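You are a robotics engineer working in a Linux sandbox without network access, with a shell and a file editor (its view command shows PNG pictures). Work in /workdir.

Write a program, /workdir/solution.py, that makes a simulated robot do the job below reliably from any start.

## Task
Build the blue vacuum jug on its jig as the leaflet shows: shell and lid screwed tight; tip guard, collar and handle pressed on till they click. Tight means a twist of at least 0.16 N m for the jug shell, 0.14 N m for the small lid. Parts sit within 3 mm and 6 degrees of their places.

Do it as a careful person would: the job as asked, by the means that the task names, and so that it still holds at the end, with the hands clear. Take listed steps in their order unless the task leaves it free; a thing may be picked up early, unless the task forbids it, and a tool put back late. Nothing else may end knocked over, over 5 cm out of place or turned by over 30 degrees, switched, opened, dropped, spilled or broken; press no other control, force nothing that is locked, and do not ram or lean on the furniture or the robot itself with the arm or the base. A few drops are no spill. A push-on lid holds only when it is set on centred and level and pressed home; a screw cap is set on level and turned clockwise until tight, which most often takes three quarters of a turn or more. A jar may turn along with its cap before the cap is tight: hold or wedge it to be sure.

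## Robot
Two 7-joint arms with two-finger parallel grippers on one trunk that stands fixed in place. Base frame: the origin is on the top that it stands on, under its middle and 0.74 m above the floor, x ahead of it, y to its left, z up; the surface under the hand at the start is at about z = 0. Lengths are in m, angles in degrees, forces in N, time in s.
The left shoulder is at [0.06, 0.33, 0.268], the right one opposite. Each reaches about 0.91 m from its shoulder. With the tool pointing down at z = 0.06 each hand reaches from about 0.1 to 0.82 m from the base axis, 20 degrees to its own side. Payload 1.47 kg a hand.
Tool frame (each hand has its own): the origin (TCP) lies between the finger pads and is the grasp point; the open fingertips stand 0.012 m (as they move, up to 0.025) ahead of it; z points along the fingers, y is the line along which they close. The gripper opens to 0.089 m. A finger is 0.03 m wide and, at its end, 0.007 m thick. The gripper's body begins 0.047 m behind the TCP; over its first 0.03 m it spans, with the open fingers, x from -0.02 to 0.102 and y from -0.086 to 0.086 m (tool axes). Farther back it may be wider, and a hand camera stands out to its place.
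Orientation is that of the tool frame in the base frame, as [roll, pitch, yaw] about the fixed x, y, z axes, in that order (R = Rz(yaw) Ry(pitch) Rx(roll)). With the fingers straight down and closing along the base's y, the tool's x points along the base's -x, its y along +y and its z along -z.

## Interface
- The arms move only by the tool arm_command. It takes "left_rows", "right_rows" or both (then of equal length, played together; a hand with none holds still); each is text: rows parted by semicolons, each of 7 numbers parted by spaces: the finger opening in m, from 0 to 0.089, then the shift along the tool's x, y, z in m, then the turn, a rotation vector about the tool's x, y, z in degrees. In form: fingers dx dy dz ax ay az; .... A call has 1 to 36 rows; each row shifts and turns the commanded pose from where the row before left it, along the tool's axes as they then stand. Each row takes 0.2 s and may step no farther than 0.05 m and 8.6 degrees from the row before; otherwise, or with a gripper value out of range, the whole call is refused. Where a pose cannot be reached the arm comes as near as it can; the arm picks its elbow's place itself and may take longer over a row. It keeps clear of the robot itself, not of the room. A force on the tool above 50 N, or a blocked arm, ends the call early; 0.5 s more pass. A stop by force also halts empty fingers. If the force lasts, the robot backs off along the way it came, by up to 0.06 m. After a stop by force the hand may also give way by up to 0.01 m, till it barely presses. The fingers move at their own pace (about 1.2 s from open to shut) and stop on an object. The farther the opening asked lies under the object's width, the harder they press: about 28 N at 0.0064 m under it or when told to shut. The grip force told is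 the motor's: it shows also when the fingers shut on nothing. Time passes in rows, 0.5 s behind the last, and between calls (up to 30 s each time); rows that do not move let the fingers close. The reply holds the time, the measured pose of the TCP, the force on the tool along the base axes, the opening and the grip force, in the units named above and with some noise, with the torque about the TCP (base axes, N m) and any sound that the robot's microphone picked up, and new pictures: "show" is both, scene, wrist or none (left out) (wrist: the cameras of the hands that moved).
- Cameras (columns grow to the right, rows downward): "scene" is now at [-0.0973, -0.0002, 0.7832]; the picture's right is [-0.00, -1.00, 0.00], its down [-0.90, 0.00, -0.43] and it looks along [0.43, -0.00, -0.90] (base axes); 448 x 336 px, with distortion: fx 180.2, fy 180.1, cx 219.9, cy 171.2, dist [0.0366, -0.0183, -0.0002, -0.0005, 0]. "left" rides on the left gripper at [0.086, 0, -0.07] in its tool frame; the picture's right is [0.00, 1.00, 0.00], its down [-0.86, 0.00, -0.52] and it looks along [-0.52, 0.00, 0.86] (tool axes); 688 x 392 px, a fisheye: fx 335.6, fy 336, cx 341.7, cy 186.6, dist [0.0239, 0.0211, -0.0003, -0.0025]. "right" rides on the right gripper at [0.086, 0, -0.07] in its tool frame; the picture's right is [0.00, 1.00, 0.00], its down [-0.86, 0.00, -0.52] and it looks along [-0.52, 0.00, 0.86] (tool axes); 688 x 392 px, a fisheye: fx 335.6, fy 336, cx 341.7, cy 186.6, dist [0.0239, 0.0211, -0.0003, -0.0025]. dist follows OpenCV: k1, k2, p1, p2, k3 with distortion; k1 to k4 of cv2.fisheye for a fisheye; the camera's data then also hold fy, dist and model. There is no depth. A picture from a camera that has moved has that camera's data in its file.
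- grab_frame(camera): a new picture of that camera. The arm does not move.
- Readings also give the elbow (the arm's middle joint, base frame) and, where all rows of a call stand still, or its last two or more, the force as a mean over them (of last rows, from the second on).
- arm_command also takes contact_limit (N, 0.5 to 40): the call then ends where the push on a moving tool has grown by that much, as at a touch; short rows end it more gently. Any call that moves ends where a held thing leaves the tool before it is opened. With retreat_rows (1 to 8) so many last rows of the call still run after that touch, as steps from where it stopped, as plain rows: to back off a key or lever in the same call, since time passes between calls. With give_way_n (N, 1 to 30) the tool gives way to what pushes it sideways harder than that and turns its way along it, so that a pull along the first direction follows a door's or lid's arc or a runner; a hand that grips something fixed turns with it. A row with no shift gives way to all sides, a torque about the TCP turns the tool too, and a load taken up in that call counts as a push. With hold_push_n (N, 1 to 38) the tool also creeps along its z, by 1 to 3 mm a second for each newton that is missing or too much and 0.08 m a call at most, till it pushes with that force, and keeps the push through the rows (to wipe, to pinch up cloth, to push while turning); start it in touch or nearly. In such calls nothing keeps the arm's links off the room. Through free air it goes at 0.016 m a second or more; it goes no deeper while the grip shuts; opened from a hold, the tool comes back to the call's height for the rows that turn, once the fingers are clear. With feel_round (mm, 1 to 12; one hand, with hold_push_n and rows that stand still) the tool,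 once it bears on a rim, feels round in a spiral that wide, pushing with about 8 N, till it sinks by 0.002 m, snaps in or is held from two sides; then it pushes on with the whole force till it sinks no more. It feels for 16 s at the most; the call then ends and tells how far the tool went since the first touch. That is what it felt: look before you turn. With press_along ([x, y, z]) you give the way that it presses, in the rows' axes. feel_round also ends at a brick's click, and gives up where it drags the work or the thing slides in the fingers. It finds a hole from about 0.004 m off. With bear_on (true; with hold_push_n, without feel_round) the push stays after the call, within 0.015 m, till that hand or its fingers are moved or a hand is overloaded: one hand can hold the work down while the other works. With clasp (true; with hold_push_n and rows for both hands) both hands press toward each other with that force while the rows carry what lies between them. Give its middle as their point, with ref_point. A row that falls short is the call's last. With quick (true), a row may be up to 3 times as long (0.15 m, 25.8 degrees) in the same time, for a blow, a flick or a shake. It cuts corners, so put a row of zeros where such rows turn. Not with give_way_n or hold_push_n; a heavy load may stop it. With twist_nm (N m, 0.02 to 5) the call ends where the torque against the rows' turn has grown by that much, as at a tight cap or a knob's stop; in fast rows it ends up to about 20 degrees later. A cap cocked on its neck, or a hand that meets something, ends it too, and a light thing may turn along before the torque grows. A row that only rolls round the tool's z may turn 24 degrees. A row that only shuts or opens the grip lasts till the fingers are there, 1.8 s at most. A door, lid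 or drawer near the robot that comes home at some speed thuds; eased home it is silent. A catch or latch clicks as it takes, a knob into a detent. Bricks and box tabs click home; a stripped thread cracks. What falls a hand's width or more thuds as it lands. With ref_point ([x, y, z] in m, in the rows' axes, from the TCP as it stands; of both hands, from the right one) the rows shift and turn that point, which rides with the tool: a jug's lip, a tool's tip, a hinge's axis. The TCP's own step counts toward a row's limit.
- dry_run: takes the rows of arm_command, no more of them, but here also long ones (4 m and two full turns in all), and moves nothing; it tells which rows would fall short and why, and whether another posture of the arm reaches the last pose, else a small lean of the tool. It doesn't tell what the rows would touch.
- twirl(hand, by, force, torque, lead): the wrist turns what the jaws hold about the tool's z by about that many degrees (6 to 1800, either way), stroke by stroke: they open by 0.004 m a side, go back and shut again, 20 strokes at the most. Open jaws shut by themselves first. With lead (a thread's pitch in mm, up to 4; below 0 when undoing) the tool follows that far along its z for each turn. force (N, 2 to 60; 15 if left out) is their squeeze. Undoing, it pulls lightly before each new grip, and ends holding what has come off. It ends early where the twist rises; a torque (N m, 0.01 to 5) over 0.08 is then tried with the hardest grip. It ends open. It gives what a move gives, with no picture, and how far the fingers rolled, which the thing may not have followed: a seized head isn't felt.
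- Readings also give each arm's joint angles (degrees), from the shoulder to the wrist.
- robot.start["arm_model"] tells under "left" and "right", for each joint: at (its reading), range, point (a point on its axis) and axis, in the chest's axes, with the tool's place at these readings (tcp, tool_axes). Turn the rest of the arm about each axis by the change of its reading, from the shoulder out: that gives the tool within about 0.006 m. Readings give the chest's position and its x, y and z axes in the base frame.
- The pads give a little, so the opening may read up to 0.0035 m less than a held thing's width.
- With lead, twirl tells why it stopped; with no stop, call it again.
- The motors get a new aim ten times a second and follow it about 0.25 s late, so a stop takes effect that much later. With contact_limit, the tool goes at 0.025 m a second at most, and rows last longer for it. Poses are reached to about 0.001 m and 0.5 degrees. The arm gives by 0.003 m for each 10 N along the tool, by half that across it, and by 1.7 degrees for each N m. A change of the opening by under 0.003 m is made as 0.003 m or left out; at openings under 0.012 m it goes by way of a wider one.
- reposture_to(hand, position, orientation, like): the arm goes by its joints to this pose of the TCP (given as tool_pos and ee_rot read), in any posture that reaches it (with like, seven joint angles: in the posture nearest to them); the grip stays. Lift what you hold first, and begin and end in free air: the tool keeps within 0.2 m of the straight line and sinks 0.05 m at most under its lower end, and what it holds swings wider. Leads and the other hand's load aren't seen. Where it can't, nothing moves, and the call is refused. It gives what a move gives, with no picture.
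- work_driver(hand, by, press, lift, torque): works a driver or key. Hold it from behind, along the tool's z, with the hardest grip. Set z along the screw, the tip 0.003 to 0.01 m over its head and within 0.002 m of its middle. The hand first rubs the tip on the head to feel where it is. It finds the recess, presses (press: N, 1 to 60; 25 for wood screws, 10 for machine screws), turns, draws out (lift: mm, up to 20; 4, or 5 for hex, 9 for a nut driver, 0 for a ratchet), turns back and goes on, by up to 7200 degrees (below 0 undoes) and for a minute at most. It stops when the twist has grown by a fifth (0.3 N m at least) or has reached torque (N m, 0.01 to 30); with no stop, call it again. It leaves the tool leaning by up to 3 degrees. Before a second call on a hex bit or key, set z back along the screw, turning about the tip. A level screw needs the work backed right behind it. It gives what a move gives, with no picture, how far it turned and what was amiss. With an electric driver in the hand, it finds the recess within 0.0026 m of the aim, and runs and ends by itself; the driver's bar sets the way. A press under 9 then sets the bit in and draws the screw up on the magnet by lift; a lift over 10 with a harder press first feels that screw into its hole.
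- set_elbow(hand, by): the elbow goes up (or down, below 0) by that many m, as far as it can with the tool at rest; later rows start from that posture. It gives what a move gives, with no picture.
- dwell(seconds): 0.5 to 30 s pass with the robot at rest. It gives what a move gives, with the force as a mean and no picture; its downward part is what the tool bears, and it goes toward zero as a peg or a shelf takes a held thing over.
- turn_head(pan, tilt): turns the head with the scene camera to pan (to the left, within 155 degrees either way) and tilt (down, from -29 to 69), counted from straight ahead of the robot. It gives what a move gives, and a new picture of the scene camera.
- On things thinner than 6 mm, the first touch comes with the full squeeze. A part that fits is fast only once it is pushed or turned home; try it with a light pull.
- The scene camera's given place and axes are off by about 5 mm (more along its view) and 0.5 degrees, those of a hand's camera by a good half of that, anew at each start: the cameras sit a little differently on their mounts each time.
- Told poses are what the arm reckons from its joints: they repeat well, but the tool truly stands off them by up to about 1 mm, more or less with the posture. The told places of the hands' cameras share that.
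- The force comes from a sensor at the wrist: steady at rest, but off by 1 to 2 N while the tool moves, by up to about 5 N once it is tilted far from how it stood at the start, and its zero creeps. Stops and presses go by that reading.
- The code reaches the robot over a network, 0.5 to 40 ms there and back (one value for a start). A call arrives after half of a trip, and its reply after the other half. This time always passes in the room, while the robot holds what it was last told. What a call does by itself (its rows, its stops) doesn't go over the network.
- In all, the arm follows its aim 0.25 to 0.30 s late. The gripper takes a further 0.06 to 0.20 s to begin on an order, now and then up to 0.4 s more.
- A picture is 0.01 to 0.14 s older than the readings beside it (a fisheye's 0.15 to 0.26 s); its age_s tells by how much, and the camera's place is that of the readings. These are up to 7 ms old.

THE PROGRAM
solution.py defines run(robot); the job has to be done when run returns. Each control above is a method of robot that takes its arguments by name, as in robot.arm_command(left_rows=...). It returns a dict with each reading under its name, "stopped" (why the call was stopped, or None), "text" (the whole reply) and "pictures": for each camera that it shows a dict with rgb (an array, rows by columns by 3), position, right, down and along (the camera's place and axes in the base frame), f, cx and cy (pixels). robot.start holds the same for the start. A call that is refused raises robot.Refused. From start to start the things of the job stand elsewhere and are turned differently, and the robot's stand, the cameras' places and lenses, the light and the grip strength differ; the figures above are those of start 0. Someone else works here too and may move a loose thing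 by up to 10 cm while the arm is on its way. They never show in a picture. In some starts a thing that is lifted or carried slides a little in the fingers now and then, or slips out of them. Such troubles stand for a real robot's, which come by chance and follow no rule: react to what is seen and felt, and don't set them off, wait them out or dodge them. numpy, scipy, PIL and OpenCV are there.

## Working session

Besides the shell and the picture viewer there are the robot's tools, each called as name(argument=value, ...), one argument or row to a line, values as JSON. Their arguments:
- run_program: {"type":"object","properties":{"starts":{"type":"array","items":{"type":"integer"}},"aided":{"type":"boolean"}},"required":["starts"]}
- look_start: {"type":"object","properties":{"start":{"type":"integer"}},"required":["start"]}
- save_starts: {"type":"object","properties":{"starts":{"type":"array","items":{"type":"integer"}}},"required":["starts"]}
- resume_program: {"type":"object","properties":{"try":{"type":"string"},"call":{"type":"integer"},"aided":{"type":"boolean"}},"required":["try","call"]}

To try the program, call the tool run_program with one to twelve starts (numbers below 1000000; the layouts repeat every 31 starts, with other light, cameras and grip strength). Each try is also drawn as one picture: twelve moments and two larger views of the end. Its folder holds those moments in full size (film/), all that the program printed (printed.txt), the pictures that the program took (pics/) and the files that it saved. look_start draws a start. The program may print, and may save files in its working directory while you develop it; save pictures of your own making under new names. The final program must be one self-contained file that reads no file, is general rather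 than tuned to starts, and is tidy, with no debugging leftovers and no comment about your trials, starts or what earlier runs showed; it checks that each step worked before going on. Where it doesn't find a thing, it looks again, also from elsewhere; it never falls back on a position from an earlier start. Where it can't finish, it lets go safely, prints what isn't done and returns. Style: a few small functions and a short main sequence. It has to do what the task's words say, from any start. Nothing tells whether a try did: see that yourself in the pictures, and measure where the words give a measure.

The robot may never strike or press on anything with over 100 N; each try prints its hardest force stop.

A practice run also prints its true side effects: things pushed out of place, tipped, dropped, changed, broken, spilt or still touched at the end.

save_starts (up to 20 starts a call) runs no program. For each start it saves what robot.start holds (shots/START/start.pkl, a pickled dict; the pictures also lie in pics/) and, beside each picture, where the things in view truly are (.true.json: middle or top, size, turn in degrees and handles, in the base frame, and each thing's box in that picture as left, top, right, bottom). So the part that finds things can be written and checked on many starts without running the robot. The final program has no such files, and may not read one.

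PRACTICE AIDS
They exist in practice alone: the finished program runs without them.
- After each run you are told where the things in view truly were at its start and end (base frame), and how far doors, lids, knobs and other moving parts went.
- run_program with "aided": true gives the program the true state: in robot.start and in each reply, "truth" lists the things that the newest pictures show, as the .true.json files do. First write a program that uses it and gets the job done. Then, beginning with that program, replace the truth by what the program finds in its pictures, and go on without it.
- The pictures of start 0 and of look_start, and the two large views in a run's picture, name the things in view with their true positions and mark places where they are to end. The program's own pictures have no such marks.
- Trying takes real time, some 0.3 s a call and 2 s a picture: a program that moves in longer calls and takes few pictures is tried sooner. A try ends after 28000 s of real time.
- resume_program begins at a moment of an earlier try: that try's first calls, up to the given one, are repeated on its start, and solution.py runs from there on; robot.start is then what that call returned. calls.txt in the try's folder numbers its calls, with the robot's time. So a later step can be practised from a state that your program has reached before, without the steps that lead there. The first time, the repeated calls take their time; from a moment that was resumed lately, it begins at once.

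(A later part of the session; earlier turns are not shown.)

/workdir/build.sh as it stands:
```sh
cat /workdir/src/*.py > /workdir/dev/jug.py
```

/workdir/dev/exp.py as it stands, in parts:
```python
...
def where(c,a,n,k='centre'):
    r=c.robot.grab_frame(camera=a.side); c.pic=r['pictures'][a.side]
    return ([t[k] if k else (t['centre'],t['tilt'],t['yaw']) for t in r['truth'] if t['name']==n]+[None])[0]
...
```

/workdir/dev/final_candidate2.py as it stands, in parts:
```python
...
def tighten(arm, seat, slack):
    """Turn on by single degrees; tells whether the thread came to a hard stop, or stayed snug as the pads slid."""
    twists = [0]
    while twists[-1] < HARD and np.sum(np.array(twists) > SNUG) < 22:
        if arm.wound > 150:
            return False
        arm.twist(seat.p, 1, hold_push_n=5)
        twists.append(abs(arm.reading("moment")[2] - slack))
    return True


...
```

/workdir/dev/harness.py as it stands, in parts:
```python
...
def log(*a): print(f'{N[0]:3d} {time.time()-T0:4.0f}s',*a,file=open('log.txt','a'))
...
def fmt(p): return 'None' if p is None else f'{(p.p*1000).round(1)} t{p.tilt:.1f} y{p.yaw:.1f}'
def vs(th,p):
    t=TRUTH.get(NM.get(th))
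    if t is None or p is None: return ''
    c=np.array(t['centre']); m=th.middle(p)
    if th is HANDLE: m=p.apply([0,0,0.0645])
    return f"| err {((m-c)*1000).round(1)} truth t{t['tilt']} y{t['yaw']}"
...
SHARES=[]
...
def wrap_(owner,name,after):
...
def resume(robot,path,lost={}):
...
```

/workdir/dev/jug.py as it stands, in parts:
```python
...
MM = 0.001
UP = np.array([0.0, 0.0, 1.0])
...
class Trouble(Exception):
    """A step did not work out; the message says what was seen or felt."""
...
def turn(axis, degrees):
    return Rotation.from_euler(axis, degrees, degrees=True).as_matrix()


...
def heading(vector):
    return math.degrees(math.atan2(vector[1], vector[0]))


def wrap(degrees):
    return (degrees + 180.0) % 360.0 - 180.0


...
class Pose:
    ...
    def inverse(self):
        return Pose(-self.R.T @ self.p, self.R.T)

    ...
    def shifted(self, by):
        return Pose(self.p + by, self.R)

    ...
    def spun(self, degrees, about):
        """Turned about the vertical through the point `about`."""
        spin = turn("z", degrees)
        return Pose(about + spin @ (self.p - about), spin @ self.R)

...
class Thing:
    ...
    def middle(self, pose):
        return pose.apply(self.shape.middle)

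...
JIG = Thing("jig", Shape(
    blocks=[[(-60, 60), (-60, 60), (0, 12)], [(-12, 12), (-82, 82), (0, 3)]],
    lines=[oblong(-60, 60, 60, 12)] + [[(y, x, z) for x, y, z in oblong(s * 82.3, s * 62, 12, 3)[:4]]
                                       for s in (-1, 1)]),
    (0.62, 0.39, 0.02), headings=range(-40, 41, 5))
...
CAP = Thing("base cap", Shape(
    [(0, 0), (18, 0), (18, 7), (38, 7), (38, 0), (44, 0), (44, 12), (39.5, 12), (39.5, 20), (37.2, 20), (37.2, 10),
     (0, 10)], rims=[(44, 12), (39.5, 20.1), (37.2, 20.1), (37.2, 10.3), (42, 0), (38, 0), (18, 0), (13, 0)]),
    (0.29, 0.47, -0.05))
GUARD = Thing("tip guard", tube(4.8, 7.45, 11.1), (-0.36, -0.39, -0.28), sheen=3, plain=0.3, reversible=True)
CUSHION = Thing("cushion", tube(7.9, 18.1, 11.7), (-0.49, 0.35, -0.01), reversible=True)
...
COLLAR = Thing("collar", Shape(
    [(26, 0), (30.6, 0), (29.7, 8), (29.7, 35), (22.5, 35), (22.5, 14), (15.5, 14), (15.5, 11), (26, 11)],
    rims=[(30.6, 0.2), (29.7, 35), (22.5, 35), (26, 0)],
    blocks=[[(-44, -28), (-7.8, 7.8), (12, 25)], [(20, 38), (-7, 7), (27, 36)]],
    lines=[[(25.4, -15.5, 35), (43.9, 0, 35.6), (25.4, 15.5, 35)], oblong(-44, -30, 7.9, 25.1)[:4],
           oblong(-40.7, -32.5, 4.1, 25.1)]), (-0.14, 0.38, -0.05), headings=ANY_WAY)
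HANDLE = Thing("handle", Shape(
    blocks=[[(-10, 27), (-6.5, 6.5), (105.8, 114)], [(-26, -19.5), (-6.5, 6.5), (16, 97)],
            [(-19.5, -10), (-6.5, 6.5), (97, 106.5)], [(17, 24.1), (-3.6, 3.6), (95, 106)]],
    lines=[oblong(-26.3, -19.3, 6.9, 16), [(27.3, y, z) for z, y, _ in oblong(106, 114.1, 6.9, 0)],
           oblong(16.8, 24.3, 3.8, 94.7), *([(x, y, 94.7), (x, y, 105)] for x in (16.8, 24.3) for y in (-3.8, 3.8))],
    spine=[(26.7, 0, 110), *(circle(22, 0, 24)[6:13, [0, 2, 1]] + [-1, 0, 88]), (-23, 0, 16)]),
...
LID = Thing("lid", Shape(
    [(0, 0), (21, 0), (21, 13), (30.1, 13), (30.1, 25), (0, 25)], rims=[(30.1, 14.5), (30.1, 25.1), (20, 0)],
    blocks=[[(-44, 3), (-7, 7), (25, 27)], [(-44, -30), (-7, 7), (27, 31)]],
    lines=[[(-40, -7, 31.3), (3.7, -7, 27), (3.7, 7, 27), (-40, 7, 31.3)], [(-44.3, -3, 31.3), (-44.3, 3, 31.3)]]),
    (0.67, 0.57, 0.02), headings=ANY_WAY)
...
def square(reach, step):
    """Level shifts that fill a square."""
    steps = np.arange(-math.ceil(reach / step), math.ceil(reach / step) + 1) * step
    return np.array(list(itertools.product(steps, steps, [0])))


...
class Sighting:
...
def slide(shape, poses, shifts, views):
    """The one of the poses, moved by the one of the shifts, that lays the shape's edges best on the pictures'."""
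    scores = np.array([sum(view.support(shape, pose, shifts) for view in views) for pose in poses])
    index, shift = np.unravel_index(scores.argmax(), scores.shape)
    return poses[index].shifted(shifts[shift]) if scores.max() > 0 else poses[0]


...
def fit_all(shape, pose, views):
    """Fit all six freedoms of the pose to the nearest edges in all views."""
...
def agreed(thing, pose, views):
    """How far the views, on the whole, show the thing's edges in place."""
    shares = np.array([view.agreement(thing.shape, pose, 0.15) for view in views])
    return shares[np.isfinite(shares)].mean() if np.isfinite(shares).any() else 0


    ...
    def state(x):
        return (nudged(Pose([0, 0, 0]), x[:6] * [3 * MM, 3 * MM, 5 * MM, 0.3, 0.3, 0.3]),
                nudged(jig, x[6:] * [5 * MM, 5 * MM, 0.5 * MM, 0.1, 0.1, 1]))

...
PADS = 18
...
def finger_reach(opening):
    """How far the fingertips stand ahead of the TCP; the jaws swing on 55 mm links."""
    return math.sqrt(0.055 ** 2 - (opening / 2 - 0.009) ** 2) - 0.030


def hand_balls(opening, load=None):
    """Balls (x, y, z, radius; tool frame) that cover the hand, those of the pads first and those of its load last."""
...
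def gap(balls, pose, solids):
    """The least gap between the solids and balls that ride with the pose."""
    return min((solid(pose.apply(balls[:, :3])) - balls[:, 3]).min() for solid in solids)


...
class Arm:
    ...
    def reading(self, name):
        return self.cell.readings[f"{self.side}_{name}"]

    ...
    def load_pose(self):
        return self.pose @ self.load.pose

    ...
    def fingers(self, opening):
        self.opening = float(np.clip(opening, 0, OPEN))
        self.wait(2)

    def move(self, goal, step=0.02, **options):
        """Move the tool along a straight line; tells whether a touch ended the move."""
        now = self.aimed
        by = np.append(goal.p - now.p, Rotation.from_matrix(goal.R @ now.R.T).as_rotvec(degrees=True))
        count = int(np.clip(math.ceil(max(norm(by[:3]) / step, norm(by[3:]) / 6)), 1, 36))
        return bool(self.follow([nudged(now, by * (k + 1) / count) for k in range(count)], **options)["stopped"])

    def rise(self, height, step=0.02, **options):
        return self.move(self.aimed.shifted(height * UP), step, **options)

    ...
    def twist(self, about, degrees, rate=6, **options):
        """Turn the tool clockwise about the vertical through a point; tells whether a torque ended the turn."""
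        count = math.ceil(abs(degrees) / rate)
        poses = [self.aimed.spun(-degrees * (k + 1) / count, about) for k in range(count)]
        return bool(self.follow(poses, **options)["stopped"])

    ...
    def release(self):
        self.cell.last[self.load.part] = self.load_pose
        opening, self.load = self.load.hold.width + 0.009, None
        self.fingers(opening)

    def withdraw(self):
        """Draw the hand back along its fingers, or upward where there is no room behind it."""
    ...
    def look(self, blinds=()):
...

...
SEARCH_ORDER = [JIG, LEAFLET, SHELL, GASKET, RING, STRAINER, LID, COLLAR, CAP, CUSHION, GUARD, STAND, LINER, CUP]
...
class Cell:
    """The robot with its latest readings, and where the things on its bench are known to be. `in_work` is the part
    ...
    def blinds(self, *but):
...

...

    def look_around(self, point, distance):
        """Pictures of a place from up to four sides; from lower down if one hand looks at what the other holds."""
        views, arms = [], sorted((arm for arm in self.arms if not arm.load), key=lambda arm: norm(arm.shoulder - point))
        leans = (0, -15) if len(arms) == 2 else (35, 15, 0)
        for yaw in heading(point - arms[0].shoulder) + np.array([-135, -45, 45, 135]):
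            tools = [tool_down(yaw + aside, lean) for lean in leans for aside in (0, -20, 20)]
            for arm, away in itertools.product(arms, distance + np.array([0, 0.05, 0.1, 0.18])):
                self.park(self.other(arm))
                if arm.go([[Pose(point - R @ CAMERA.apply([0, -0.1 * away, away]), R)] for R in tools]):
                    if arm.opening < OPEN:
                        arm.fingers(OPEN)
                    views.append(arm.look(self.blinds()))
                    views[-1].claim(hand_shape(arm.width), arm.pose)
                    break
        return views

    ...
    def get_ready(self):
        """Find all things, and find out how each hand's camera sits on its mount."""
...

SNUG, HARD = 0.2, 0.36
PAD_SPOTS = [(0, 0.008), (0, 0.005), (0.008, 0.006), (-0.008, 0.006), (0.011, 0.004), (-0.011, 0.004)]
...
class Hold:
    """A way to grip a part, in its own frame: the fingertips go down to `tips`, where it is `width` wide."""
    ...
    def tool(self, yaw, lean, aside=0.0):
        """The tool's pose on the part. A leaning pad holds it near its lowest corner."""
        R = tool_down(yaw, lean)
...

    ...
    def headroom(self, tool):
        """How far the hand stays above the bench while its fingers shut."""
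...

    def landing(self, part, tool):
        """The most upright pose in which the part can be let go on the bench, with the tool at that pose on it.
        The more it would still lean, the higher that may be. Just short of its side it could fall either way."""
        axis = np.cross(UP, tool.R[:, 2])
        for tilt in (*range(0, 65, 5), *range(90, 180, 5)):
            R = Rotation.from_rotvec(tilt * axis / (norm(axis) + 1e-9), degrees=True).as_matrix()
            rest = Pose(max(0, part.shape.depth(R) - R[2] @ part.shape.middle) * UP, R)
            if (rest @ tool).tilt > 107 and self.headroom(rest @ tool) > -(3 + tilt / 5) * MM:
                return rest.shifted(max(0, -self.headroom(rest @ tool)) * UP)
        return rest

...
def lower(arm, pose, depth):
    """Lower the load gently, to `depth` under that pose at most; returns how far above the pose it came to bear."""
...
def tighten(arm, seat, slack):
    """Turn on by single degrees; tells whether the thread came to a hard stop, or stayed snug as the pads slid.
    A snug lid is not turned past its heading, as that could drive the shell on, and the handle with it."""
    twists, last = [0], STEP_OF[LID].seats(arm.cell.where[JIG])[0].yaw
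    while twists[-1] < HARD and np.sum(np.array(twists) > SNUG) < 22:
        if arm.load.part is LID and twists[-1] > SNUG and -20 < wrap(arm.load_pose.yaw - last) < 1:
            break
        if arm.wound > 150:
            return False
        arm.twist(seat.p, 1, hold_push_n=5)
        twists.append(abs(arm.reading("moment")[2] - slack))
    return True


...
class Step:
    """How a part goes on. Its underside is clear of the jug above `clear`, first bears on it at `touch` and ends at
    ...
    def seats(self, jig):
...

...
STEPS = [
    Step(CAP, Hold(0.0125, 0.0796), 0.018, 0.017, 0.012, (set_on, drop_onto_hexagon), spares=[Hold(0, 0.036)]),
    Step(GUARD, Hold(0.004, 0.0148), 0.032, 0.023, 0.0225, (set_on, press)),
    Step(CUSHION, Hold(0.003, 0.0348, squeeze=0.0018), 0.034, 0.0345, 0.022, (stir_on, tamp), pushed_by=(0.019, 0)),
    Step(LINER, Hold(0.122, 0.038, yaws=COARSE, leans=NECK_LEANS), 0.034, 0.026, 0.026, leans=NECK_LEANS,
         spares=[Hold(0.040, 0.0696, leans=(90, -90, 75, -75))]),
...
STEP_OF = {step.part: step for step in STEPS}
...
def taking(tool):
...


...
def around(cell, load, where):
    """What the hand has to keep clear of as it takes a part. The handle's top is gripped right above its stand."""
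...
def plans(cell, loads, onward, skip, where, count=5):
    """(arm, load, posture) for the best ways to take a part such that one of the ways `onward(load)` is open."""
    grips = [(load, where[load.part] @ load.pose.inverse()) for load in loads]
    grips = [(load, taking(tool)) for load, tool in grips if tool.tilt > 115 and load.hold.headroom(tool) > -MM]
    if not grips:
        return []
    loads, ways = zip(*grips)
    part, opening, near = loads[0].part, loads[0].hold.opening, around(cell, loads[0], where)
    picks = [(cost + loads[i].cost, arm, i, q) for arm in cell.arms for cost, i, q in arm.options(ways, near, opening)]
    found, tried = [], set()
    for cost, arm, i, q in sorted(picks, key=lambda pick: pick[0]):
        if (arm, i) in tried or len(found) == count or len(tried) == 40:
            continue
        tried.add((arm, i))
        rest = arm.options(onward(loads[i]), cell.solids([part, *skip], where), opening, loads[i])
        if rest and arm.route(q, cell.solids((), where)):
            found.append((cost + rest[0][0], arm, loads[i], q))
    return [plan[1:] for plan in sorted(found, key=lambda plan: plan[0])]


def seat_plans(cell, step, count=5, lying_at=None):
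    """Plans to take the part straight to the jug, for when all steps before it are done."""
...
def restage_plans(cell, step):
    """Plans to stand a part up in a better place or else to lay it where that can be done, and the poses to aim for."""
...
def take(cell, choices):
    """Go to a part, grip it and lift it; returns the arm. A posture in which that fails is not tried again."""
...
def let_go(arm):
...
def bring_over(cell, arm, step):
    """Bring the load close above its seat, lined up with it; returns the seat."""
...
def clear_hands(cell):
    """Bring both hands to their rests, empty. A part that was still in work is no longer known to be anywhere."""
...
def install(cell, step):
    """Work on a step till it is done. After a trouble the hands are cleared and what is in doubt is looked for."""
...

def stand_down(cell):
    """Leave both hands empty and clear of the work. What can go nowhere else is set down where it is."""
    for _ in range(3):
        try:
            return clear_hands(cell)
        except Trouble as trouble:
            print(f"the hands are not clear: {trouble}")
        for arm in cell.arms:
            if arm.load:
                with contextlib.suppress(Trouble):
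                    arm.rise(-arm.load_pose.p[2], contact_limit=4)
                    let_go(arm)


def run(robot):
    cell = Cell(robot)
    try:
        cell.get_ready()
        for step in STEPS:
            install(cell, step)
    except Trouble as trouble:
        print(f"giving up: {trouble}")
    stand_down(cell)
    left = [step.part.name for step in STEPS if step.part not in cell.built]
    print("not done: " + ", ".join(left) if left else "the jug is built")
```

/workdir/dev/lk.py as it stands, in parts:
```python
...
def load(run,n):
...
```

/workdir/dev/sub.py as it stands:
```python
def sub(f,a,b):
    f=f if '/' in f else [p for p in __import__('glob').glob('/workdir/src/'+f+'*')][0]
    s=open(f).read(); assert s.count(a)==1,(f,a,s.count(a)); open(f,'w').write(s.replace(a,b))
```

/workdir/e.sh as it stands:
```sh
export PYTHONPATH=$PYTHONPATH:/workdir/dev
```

```bash
cd /workdir && . ./e.sh && cat > /tmp/ed1.py <<'EOF'
from sub import sub
sub('6','''    """Turn on by single degrees; tells whether the thread came to a hard stop, or stayed snug as the pads slid.
    A snug lid is not turned past its heading, as that could drive the shell on, and the handle with it."""
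    twists, last = [0], STEP_OF[LID].seats(arm.cell.where[JIG])[0].yaw
    while twists[-1] < HARD and np.sum(np.array(twists) > SNUG) < 22:
        if arm.load.part is LID and twists[-1] > SNUG and -20 < wrap(arm.load_pose.yaw - last) < 1:
            break
''','''    """Turn on by single degrees; tells whether the thread came to a hard stop, or stayed snug as the pads slid."""
    twists = [0]
    while twists[-1] < HARD and np.sum(np.array(twists) > SNUG) < 22:
''')
sub('6','SNUG, HARD = 0.2, 0.36','GENTLE, SNUG, HARD = 0.06, 0.2, 0.36')
sub('5','''    def look_around(self, point, distance):''','''    def look_around(self, point, distance, subject=None):''')
sub('5','''                    views.append(arm.look(self.blinds()))
                    views[-1].claim''','''                    views.append(arm.look(self.blinds(subject)))
                    views[-1].claim''')
sub('7','''def stand_down(cell):''','''def handle_turn(cell):
    """How far pictures show the handle turned clockwise from its place, about the jug's axis."""
    jig = cell.where[JIG]
    seat = STEP_OF[HANDLE].seats(jig)[0]
    views = cell.look_around(HANDLE.middle(seat), 0.2, HANDLE)
    pose = slide(HANDLE.shape, [seat.spun(angle, jig.p) for angle in range(-20, 21)], square(MM, MM / 2), views)
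    pose = fit_all(HANDLE.shape, pose, views) if views else pose
    if agreed(HANDLE, pose, views) < 0.4:
        raise Trouble("the handle is not seen on the jug")
    cell.where[HANDLE] = pose
    return wrap(heading(seat.p - jig.p) - heading(HANDLE.middle(pose) - jig.p))


def turn_jug(cell, degrees):
    """Turn the whole jug by its lid, as far as the jig has play for it, and too gently to undo a thread."""
    arm = take(cell, seat_plans(cell, STEP_OF[LID]))
    cell.where[LID], slack = arm.load_pose, arm.reading("moment")[2]
    for _ in range(round(abs(degrees))):
        if abs(arm.reading("moment")[2] - slack) < GENTLE:
            arm.twist(cell.where[JIG].p, np.sign(degrees))
    let_go(arm)


def square_up(cell):
    """The jug may have turned along with its lid. Turn it back till the handle is seen in its place."""
    for allowed in (1.5, 2, 2.5, 3):
        try:
            clear_hands(cell)
            off = handle_turn(cell)
            if abs(off) < allowed:
                return
            print(f"the jug stands turned by {off:.0f} degrees")
            turn_jug(cell, -off)
        except Trouble as trouble:
            print(f"jug: {trouble}")
    raise Trouble("the jug is not seen to stand square on its jig")


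def stand_down(cell):''')
sub('7','''    cell = Cell(robot)
    try:
        cell.get_ready()
        for step in STEPS:
            install(cell, step)
    except Trouble as trouble:
        print(f"giving up: {trouble}")
    stand_down(cell)
    left = [step.part.name for step in STEPS if step.part not in cell.built]
    print("not done: " + ", ".join(left) if left else "the jug is built")''','''    cell = Cell(robot)
    try:
        cell.get_ready()
        for step in STEPS:
            install(cell, step)
        square_up(cell)
        outcome = "the jug is built"
    except Trouble as trouble:
        left = [step.part.name for step in STEPS if step.part not in cell.built]
        outcome = f"giving up: {trouble}; not done: {', '.join([*left, 'the last check of its heading'])}"
    stand_down(cell)
    print(outcome)''')
sub('6','''    Step(GUARD, Hold(0.004, 0.0148), 0.032, 0.023, 0.0225, (set_on, press)),
    Step(CUSHION, Hold(0.003, 0.0348, squeeze=0.0018), 0.034, 0.0345, 0.022, (stir_on, tamp), pushed_by=(0.019, 0)),
''','''    Step(GUARD, Hold(0.004, 0.0148), 0.032, 0.023, 0.0225, (set_on, press), base=CAP),
    Step(CUSHION, Hold(0.003, 0.0348, squeeze=0.0018), 0.034, 0.0345, 0.022, (stir_on, tamp), base=CAP,
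         pushed_by=(0.019, 0)),
''')
EOF
python /tmp/ed1.py && sh build.sh && awk 'length>120' dev/jug.py; cat dev/t73.py; grep -n "=== STEP\|END" runs/091_start417/log.txt; tail -5 runs/091_start417/calls.txt; cat dev/x21.py
```

```text
from lk import *
import re
from multiprocessing import Pool
def one(run):
    out=[]; name=run.split('/')[-1]
    for f in sorted(glob.glob(run+'/looks/*.pkl')):
        d=pickle.load(open(f,'rb'))
        if d['by']=='line_up' and d['load'] and d['load'][0] in('tip guard','cushion') and 'base cap' in d['built']:
            res=[]
            for base in (JIG,CAP):
                V=load(name,int(f[-8:-4])); W={ALL[k]:v for k,v in d['where'].items()}; part=ALL[d['load'][0]]
                V.blinds+=[part.solid(d['tool']@d['load'][1]),*[t.solid(p) for t,p in W.items() if t is not base]]
                seen=V.fit(base.shape,V.locate(base,W[base],0.003,[0]),np.array([MM,MM,0,0,0,0]))
                res+=[V.agreement(base.shape,seen,0.15),*((seen.p-W[JIG].p)[:2]*1000)]
            out.append((name[-3:],d['load'][0][:3],*np.round(res,2)))
    return out
with Pool(4) as p: R=sum(p.map(one,sorted(glob.glob('/workdir/runs/08[67]_*'))),[])
A=np.array([r[2:] for r in R],float)
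print(len(A),'share jig',np.nanmin(A[:,0]),np.nanmedian(A[:,0]),'cap',np.sort(A[:,3])[:6],np.nanmedian(A[:,3]),'nan',np.isnan(A[:,3]).sum())
D=A[:,4:6]-A[:,1:3]; print('diff mean',D.mean(0),'sd',D.std(0),'max',np.sort(norm(D))[-5:])
109: 88  203s === STEP base cap
256:206  401s === STEP tip guard
311:253  477s === STEP cushion
360:293  558s === STEP liner
399:324  605s === STEP gasket
437:354  660s === STEP shell
531:438  906s === STEP trim ring
576:474  980s === STEP collar
628:518 1080s === STEP handle
683:565 1176s === STEP strainer
721:595 1229s === STEP lid
796:661 1452s END
685 978.2 s dry_run
686 979.3 s arm_command
687 980.5 s arm_command
688 981.2 s arm_command
689 984.1 s reposture_to
"""drop the handle three times and bring it back onto its stand"""
import sys; sys.path.insert(0,'/workdir/dev')
import inject, harness
from harness import *
import jug
def run(robot):
    inject.setup(robot,[],['travel']); cell=Cell(robot); step=STEP_OF[HANDLE]; drops=0
    try:
        cell.get_ready()
        for attempt in range(16):
            try:
                clear_hands(cell)
                if HANDLE in cell.missing: jug.find_again(cell,step)
                ch=seat_plans(cell,step)
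                if ch:
                    arm=jug.take(cell,ch); log('TAKEN from stand',drops); print('taken',drops)
                    if drops==3: jug.put_down(cell,arm,[standings(cell,step)]); break
                    drops+=1; inject.PLAN[HANDLE]=['travel','lift','travel'][drops-1]
                    if drops==2: inject.drop(arm,1)
                    arm.go(seating(cell,step,arm.load),[JIG]); inject.drop(arm,1)
                elif not (jug.restage(cell,step) or jug.drag(cell,HANDLE)): raise Trouble('no arm can reach it')
            except Trouble as e: log('PRINT',e); print(e)
    except Exception as e: log(traceback.format_exc()); print('EXC',repr(e)[:200])
    log('END')
```

```bash
cd /workdir && . ./e.sh && cat > /tmp/ed2.py <<'EOF'
from sub import sub
sub('6','''    grips = [(load, where[load.part] @ load.pose.inverse()) for load in loads]
    grips = [(load, taking(tool)) for load, tool in grips if tool.tilt > 115 and load.hold.headroom(tool) > -MM]
    if not grips:
        return []
    loads, ways = zip(*grips)
    part, opening, near = loads[0].part, loads[0].hold.opening, around(cell, loads[0], where)
''','''    if not loads:
        return []
    part, hold, near = loads[0].part, loads[0].hold, around(cell, loads[0], where)
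    loads = [load for load in loads if hold.shuts_freely(where[part] @ load.pose.inverse(), near)]
    ways, opening = [taking(where[part] @ load.pose.inverse()) for load in loads], hold.opening
    if not ways:
        return []
''')
sub('6','''    def landing(self, part, tool):''','''    def shuts_freely(self, tool, solids):
        """Whether the fingers come from above, stay off the bench, and get none of the solids between them."""
        return tool.tilt > 115 and self.headroom(tool) > -MM and gap(hand_balls(self.width)[:PADS], tool, solids) > 0

    def landing(self, part, tool):''')
EOF
python /tmp/ed2.py && sh build.sh && awk 'length>120' dev/jug.py; ls dev/*.py | tr '\n' ' '; cat dev/t70.py | head -60; cat dev/inject.py
```

```text
dev/axis.py dev/base.py dev/det.py dev/drops.py dev/exp.py dev/final.py dev/final_candidate.py dev/final_candidate2.py dev/final_candidate3.py dev/fit.py dev/harness.py dev/hfit.py dev/hunt.py dev/inject.py dev/jug.py dev/jug_old.py dev/kin.py dev/line_eval.py dev/lk.py dev/models.py dev/plantest.py dev/plot.py dev/reach.py dev/refit_eval.py dev/rescan.py dev/rf.py dev/sheet.py dev/st.py dev/sub.py dev/t1.py dev/t10.py dev/t11.py dev/t2.py dev/t20.py dev/t3.py dev/t4.py dev/t40.py dev/t41.py dev/t42.py dev/t43.py dev/t5.py dev/t50.py dev/t51.py dev/t52.py dev/t53.py dev/t54.py dev/t55.py dev/t56.py dev/t57.py dev/t58.py dev/t59.py dev/t6.py dev/t60.py dev/t61.py dev/t62.py dev/t63.py dev/t64.py dev/t65.py dev/t66.py dev/t67.py dev/t68.py dev/t69.py dev/t7.py dev/t70.py dev/t71.py dev/t72.py dev/t73.py dev/t8.py dev/t9.py dev/t9p.py dev/tab.py dev/tleaf.py dev/tleaf2.py dev/w_inj.py dev/wrapper.py dev/x10.py dev/x11.py dev/x12.py dev/x13.py dev/x14.py dev/x15.py dev/x16.py dev/x17.py dev/x18.py dev/x19.py dev/x20.py dev/x21.py dev/x22.py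 dev/x23.py dev/x7.py dev/x8.py dev/x9.py dev/x_cush.py from lk import *
ims=[]
for n in (914,921,925,1099,1101,1105,1108,1306,1308):
    V=load('091_start423',n); W=V.L['where']; st=W['handle stand']
    c=V.project(st.apply([[0.0,0,0.085]]))[0]
    s=3.0;N=520
    im=cv2.warpAffine(V.rgb,np.array([[s,0,N/2-s*c[0]],[0,s,N/2-s*c[1]]]),(N,N),flags=cv2.INTER_CUBIC); im=(255*(im/255.)**(1/1.5)).astype(np.uint8)
    pts,nr=V.trace(*V.outline(STAND.shape,st)[:2])
    for p in (pts-c)*s+N/2: cv2.circle(im,(int(p[0]),int(p[1])),0,(0,255,0),-1)
    cv2.putText(im,str(n),(5,20),0,.7,(255,255,0),2)
    ims.append(im); print(n,st.p,st.yaw,{k:(v['centre'],v['yaw'],v['tilt']) for k,v in V.L['truth'].items() if 'handle' in k})
show(ims,3)
"""full build in which parts are let go on purpose, to try the recovery"""
import sys; sys.path.insert(0,'/workdir/dev')
import harness
from harness import *
import jug
PLAN={}; RNG=[None]; LIMIT[0]=40
def drop(arm,moving):
    c=arm.cell; rng=RNG[0]; part=arm.load.part; ph=PLAN.pop(part)
    room=arm.room(arm.joints[None],c.solids())[0]; k=moving*float(room>0.035)
    v=k*turn('z',rng.uniform(0,360))@[rng.uniform(.003,.009),0,0.004]; w=k*rng.uniform(-4.5,4.5,3)
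    poses=[nudged(arm.aimed,np.append(v*i,w*i)) for i in range(1,5)]
    steps=[a.inverse()@b for a,b in zip([arm.aimed,*poses],poses)]; op=min(OPEN,arm.load.hold.width+0.016)
    rows=[(arm.opening if i<1 else op,*s.p,*Rotation.from_matrix(s.R).as_rotvec(degrees=True)) for i,s in enumerate(steps)]
    harness.call(c,'arm_command',**{arm.side+'_rows':'; '.join(' '.join(f'{x:.6f}' for x in r) for r in rows)})
    harness.call(c,'dwell',seconds=2); arm.aimed=arm.pose; arm.opening=op
    log('DROP',part.name,ph,arm.load_pose.p.round(3),round(room,3))
    raise Trouble(f'injected {ph}')
_lift=jug.lift
def lift(c,arm):
    _lift(c,arm)
    if PLAN.get(arm.load.part)=='lift': drop(arm,1)
jug.lift=lift
_bo=jug.bring_over
def bo(c,arm,step):
    r=_bo(c,arm,step)
    if PLAN.get(step.part) in('hover','travel'): drop(arm,0)
    return r
jug.bring_over=bo
def call(c,name,**kw):
    r=harness.call(c,name,**kw)
    if name=='reposture_to':
        arm=c.arms[kw['hand']=='right']
        if arm.load and PLAN.get(arm.load.part)=='travel' and not r['stopped'] and (arm.load_pose.p[2]>0.1 or RNG[0].random()<.4): arm.aimed=arm.pose; drop(arm,1)
    return r
Cell.call=call
_inst=jug.install; BENCH_MODE=[False]
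def install(c,step):
    if not BENCH_MODE[0]:
        try: TROUBLES.clear(); return _inst(c,step)
        except (Trouble,SystemError) as e: log('FAILED',step.part.name,e); print('FAILED',step.part.name); raise Trouble('dev')
jug.install=install
def setup(robot,parts,phases):
    rng=RNG[0]=np.random.default_rng(int(robot.start['pictures']['scene']['rgb'].astype(int).sum()))
    for p in parts: PLAN[ALL[p]]=phases[rng.integers(len(phases))]
def go(robot,parts,phases,state=None):
    setup(robot,parts,phases); log('PLAN',{k.name:v for k,v in PLAN.items()})
    harness.resume(robot,state) if state else harness.go(robot)
```

```bash
cd /workdir && cat dev/t72.py | head -40; ls shots | head -50 | tr '\n' ' '; grep -l "class R" dev/*.py
```

```text
import glob,sys,re,numpy as np
wrap=lambda a:(a+180)%360-180
R=[];S=[]
for run in sorted(sum([glob.glob(f'/workdir/runs/{p}*') for p in sys.argv[1:]],[])):
    L=open(run+'/log.txt').read().splitlines(); step=None; prev=None; seq=[]
    for l in L:
        m=re.search(r'=== STEP (.*)',l)
        if m: step=m.group(1)
        m=re.search(r"\] \[([^\]]*)\] q7 \S+ F \[([^\]]*)\] M \[([^\]]*)\]",l)
        if not m: continue
        yaw=float(m.group(1).split(',')[2]); M=float(m.group(3).split(',')[2])
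        single=" 1 {'hold_push_n': 5}" in l
        if step in('shell','lid') and 'give_way' in l and prev[2]:
            R.append((step[0],round(prev[1]*100),round(wrap(yaw-prev[0]),1),round(M*100)))
            s=np.array(seq[:-2]); S+=list(s[1:-1]-(s[:-2]+s[2:])/2) if len(s)>3 else []
        seq=seq+[M] if single else []
        prev=yaw,M,single
print(sorted(r for r in R if r[0]=='s')); print(sorted(r for r in R if r[0]=='l'))
S=np.array(S); print(len(S),S.std(),np.sort(S)[:8].round(2),np.sort(S)[-8:].round(2))
0 1 10 11 12 13 14 15 16 17 18 19 2 20 21 22 23 24 25 26 27 28 29 3 30 31 4 5 6 7 8 9 dev/exp.py
dev/harness.py
dev/plantest.py
dev/reach.py
dev/st.py
```

```bash
cd /workdir && . ./e.sh && cat dev/st.py && cat > dev/t74.py <<'EOF'
"""plans for a guard or cushion that lies in the cap against its wall"""
import sys,pickle; sys.path.insert(0,'/workdir/dev')
from jug import *
import jug
ALL={t.name:t for t in [*SEARCH_ORDER,HANDLE]}
S=pickle.load(open('/workdir/runs/091_start417/state_206.pkl','rb')); st=pickle.load(open('/workdir/shots/14/start.pkl','rb'))
class R: start={**st,'arm_model':S['model'],'chest position':S['chest']}
def cell():
    c=Cell(R); c.where={ALL[k]:v for k,v in S['where'].items()}; c.built=[ALL[k] for k in S['built']]; c.missing=set(); return c
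from multiprocessing import Pool
def one(a):
    name,r,ang,lie=a
    part=ALL[name]; c=cell(); step=STEP_OF[part]; j=c.where[JIG].p
    if part is CUSHION: c.where[GUARD]=STEP_OF[GUARD].seats(c.where[JIG])[0]; c.built.append(GUARD)
    m=j+turn('z',ang)@[r,0,0]
    if lie is None: pose=Pose(m+0.022*UP)
    else:
        Rr=turn('z',ang+lie)@turn('y',90); pose=Pose(m+(0.022+part.shape.radius)*UP-Rr@part.shape.middle,Rr)
    c.where[part]=pose
    sp=seat_plans(c,step); rp=restage_plans(c,step)[0] if not sp else []
    d=lambda ps:[(p[0].side[0],round(180-(pose@p[1].pose.inverse()).tilt),round(wrap((pose@p[1].pose.inverse()).yaw-ang))) for p in ps[:2]]
    return a,d(sp),d(rp)
jobs=[('tip guard',r,ang,lie) for r in (0.0,0.015,0.022,0.0295) for ang in (0,130) for lie in (None,0,90)]+[('cushion',0.019,a,None) for a in (0,130)]
with Pool(4) as p:
    for r in p.imap(one,jobs): print(*r)
EOF
time python dev/t74.py
```

```text
"""rebuild a Cell from a harness state"""
from lk import *
class FR:
    class Refused(Exception): pass
    def __init__(s,S): s.start={**pickle.load(open('/workdir/shots/0/start.pkl','rb')),'arm_model':S['model'],'chest position':S['chest']}
def setq(a,q,w=None):
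    a.cell.readings[a.side+'_joint angles']=list(q); p,R=(x[0] for x in a.chain.forward(np.array([q],float))[:2])
    a.cell.readings[a.side+'_tool_pos']=p; a.cell.readings[a.side+'_ee_rot']=Rotation.from_matrix(R).as_euler('xyz',degrees=True); a.aimed=a.pose
    if w: a.cell.readings[a.side+'_grip_width']=w
def cellof(run,n):
    S=pickle.load(open(glob.glob(f'/workdir/runs/{run}*')[0]+f'/state_{n}.pkl','rb'))
    c=Cell(FR(S)); c.where={ALL[k]:v for k,v in S['where'].items()}; c.built=[ALL[k] for k in S['built']]; c.missing=set()
    for a,m in zip(c.arms,S['mounts']):
        a.mount=m; setq(a,a.chain.solve([Pose([0.33,0.36*a.outward,0.36],tool_down(0))],POSTURES[:1],50)[0][0])
    return c
def P(p,r): return Pose(p,turn('xyz',r))
def cellat(run,n):
    """cell from the `where` of a look; arm model from start 0"""
    L=pickle.load(open(glob.glob(f'/workdir/runs/{run}*')[0]+f'/looks/{n:04d}.pkl','rb'))
    s0=pickle.load(open('/workdir/shots/0/start.pkl','rb'))
    c=Cell(FR(dict(model=s0['arm_model'],chest=s0['chest position']))); c.where={ALL[k]:v for k,v in L['where'].items()}; c.built=[ALL[k] for k in L.get('built',[])]; c.missing=set()
    for a in c.arms: setq(a,a.chain.solve([Pose([0.33,0.36*a.outward,0.36],tool_down(0))],POSTURES[:1],50)[0][0])
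    return c
('tip guard', 0.0, 0, None) [('r', 0, 60), ('r', 0, 70)] []
('tip guard', 0.0, 0, 0) [] [('r', 45, 0), ('l', 45, 0)]
('tip guard', 0.0, 0, 90) [] [('r', 35, 90), ('r', 25, 90)]
('tip guard', 0.0, 130, None) [('r', 0, -70), ('r', 0, -60)] []
('tip guard', 0.0, 130, 0) [] [('r', 25, 0), ('r', 15, 0)]
('tip guard', 0.0, 130, 90) [] [('r', 35, 90), ('r', 35, -90)]
('tip guard', 0.015, 0, None) [] [('r', 20, 20), ('l', 20, 10)]
('tip guard', 0.015, 0, 0) [] [('r', 35, 0), ('l', 35, 0)]
('tip guard', 0.015, 0, 90) [] []
('tip guard', 0.015, 130, None) [] [('r', 20, 0), ('r', 20, -10)]
('tip guard', 0.015, 130, 0) [] [('r', 25, 0), ('r', 15, 0)]
('tip guard', 0.015, 130, 90) [] []
('tip guard', 0.022, 0, None) [] [('l', 35, 0), ('r', 35, 0)]
('tip guard', 0.022, 0, 0) [] [('r', 25, 0), ('l', 25, 0)]
('tip guard', 0.022, 0, 90) [] []
('tip guard', 0.022, 130, None) [] [('r', 35, -180), ('r', 35, 170)]
('tip guard', 0.022, 130, 0) [] []
('tip guard', 0.022, 130, 90) [] []
('tip guard', 0.0295, 0, None) [] []
('tip guard', 0.0295, 0, 0) [] []
('tip guard', 0.0295, 0, 90) [] []
('tip guard', 0.0295, 130, None) [] []
('tip guard', 0.0295, 130, 0) [] []
('tip guard', 0.0295, 130, 90) [] []
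('cushion', 0.019, 0, None) [] []
('cushion', 0.019, 130, None) [] []
real	9m2.838s
user	17m45.240s
sys	0m0.455s
```

```bash
cd /workdir && . ./e.sh && cat dev/cn.sh; for n in 206 474; do grep -v dry_run runs/091_start417/calls.txt | sed -n "$((n-1)),$((n+2))p"; grep -B2 "^$n .*=== STEP" runs/091_start417/log.txt | cut -c1-120; done; head -3 runs/091_start417/calls.txt
cat > dev/x24.py <<'EOF'
"""(a) guard against the cap's wall, (b) collar and handle put on 8 degrees clockwise, then square_up"""
import sys; sys.path.insert(0,'/workdir/dev')
import harness
from harness import *
import jug
LIMIT[0]=20
wrap_(jug,'handle_turn',lambda r,c:f'{r:.2f} {SHARES} {fmt(c.where[HANDLE])} {vs(HANDLE,c.where[HANDLE])}')
def wall(robot):
    inst=jug.install
    def install(c,step):
        if step.part is GUARD:
            clear_hands(c); arm=jug.take(c,seat_plans(c,step)); seat=jug.bring_over(c,arm,step)
            out=arm.pose.R[:,0]*[1,1,0]; out=turn('z',20)@out
            arm.move(arm.aimed.shifted(0.014*out)); jug.lower(arm,seat,0.002); p=arm.load_pose.p; arm.release(); arm.rise(0.03); arm.fingers(0)
            arm.move(Pose([*p[:2],0.04+finger_reach(0)],arm.aimed.R)); arm.rise(-0.02,step=0.005,contact_limit=3)
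            arm.move(arm.aimed.shifted(0.018*out),step=0.003,hold_push_n=3); arm.withdraw(); arm.look(); log('PLACED',TRUTH.get('tip guard'))
            c.where[GUARD]=Pose(p)
        inst(c,step)
        if step.part is CUSHION: raise SystemError('enough')
    jug.install=install
    harness.resume(robot,'/workdir/runs/091_start417/state_206.pkl')
def turned(robot):
    for p in (COLLAR,HANDLE,LID): STEP_OF[p].headings=[-98]
    seats=Step.seats
    Step.seats=lambda s,jig:[jig@Pose(turn('z',s.headings[0]+90)@[0,s.beside,s.home],turn('z',y)) for y in s.headings]
    sq=jug.square_up
    def square(c):
        Step.seats=seats
        for p in (COLLAR,HANDLE,LID): STEP_OF[p].headings=[-90]; c.where[p]=STEP_OF[p].seats(c.where[JIG])[0]
        pickle.dump(state(c),open(f'state_{N[0]}.pkl','wb')); sq(c)
    jug.square_up=square
    harness.resume(robot,'/workdir/runs/091_start417/state_474.pkl')
def run(robot): (wall if robot.start['t']<500 else turned)(robot)
EOF
cp dev/x24.py solution.py
```

```text
#!/bin/sh
# usage: cn.sh run N -> number in calls.txt of the harness's call N
d=$(ls -d /workdir/runs/$1*|head -1)
t=$(grep -E "^ *$2 +[0-9]+s +\. " $d/log.txt | head -1 | sed -E 's/\{[^}]*\}//' | awk '{for(i=7;i<=NF;i++) if($i ~ /^[0-9]+\.[0-9]$/){print $i; exit}}')
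grep -B1 -A1 " $t s " $d/calls.txt
213 357.9 s reposture_to
214 359.9 s reposture_to
215 365.2 s arm_command
216 366.9 s reposture_to
205  399s    . rep l 1  357.9 [0.3662, 0.2251, 0.2265] [179.5, -0.6, -34.8] q7 -15.8 F [0.5, -0.2, 0.0] M [0.02, 0.08, 0
206  401s    . rep l 1  359.9 [0.3298, 0.3597, 0.3601] [179.9, 0.0, 0.0] q7 -6.1 F [0.4, -0.1, 0.0] M [0.02, 0.06, 0.0] 
206  401s === STEP tip guard
493 731.8 s reposture_to
494 734.0 s reposture_to
495 736.6 s arm_command
496 737.9 s reposture_to
473  979s    . rep r 1  731.8 [0.4019, -0.1456, 0.3135] [-179.8, -0.1, 24.7] q7 3.9 F [1.2, -0.9, 0.5] M [0.09, 0.14, 0.
474  980s    . rep r 1  734.0 [0.3309, -0.3594, 0.3601] [180.0, -0.1, -0.2] q7 -5.9 F [1.0, -0.8, 0.5] M [0.09, 0.13, 0.
474  980s === STEP collar
1 1.1 s arm_command
2 3.1 s arm_command
3 4.8 s reposture_to
```

resume_program(
  try="091_start417",
  call=494,
  aided=true,
)

```text
start 417: the program ran to its end; ended at 1138 s after 308 calls; force stops 1, the hardest at 50 N; side effects: none; picture: runs/096_start417/film.png
truly, at the start (base frame, m): small base cap middle [0.325, 0.287, 0.01], turned -95.0 degrees; rubber cushion middle [0.165, 0.473, 0.006], turned 32.0 degrees; glass liner middle [0.414, 0.488, 0.068], turned -117.0 degrees; neck gasket middle [0.291, 0.561, 0.006], turned 89.0 degrees; trim ring middle [0.347, -0.375, 0.002], turned 138.0 degrees; short strainer middle [0.168, 0.203, 0.021], turned -24.0 degrees; tip guard middle [0.442, 0.233, 0.006], turned -170.0 degrees; jug shell middle [0.418, 0.104, 0.043], turned 28.0 degrees; spout collar middle [0.303, -0.059, 0.018], turned -126.0 degrees; jug handle middle [0.415, -0.151, 0.064], turned 90.0 degrees; small lid middle [0.12, -0.205, 0.016], turned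 28.0 degrees; leaflet middle [0.584, 0.11, 0.133], turned -90.0 degrees
truly, at the end (base frame, m): small base cap middle [0.28, 0.11, 0.022], turned -147.0 degrees; trim ring middle [0.279, 0.11, 0.146], turned -157.0 degrees; jug shell middle [0.28, 0.11, 0.092], turned 42.0 degrees; spout collar middle [0.28, 0.111, 0.167], turned -92.0 degrees; jug handle middle [0.281, 0.168, 0.132], turned -92.0 degrees; small lid middle [0.28, 0.117, 0.188], turned -93.0 degrees; leaflet middle [0.584, 0.11, 0.133], turned -90.0 degrees
the jug stands turned by 10 degrees
the jug stands turned by 9 degrees
the jug stands turned by 8 degrees
the jug is built
```

resume_program(
  try="091_start417",
  call=214,
  aided=true,
)

```text
start 417: the program ran to its end; ended at 599 s after 176 calls; force stops 1, the hardest at 50 N; side effects: none; picture: runs/097_start417/film.png
truly, at the start (base frame, m): small base cap middle [0.325, 0.287, 0.01], turned -95.0 degrees; rubber cushion middle [0.165, 0.473, 0.006], turned 32.0 degrees; glass liner middle [0.414, 0.488, 0.068], turned -117.0 degrees; neck gasket middle [0.291, 0.561, 0.006], turned 89.0 degrees; trim ring middle [0.347, -0.375, 0.002], turned 138.0 degrees; short strainer middle [0.168, 0.203, 0.021], turned -24.0 degrees; tip guard middle [0.442, 0.233, 0.006], turned -170.0 degrees; jug shell middle [0.418, 0.104, 0.043], turned 28.0 degrees; spout collar middle [0.303, -0.059, 0.018], turned -126.0 degrees; jug handle middle [0.415, -0.151, 0.064], turned 90.0 degrees; small lid middle [0.12, -0.205, 0.016], turned 28.0 degrees; leaflet middle [0.584, 0.11, 0.133], turned -90.0 degrees
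truly, at the end (base frame, m): small base cap middle [0.28, 0.11, 0.022], turned -150.0 degrees; rubber cushion middle [0.28, 0.109, 0.028], turned -117.0 degrees; glass liner middle [0.414, 0.488, 0.068], turned -117.0 degrees; neck gasket middle [0.291, 0.561, 0.006], turned 89.0 degrees; trim ring middle [0.347, -0.375, 0.002], turned 138.0 degrees; short strainer middle [0.168, 0.203, 0.021], turned -24.0 degrees; tip guard middle [0.28, 0.11, 0.028], turned -124.0 degrees; jug shell middle [0.481, -0.309, 0.068], turned 130.0 degrees; spout collar middle [0.303, -0.059, 0.018], turned -126.0 degrees; jug handle middle [0.415, -0.151, 0.064], turned 90.0 degrees; small lid middle [0.155, -0.012, 0.016], turned 30.0 degrees; leaflet middle [0.584, 0.11, 0.133], turned -90.0 degrees
moving the tip guard to a free place
EXC SystemError('enough')
```

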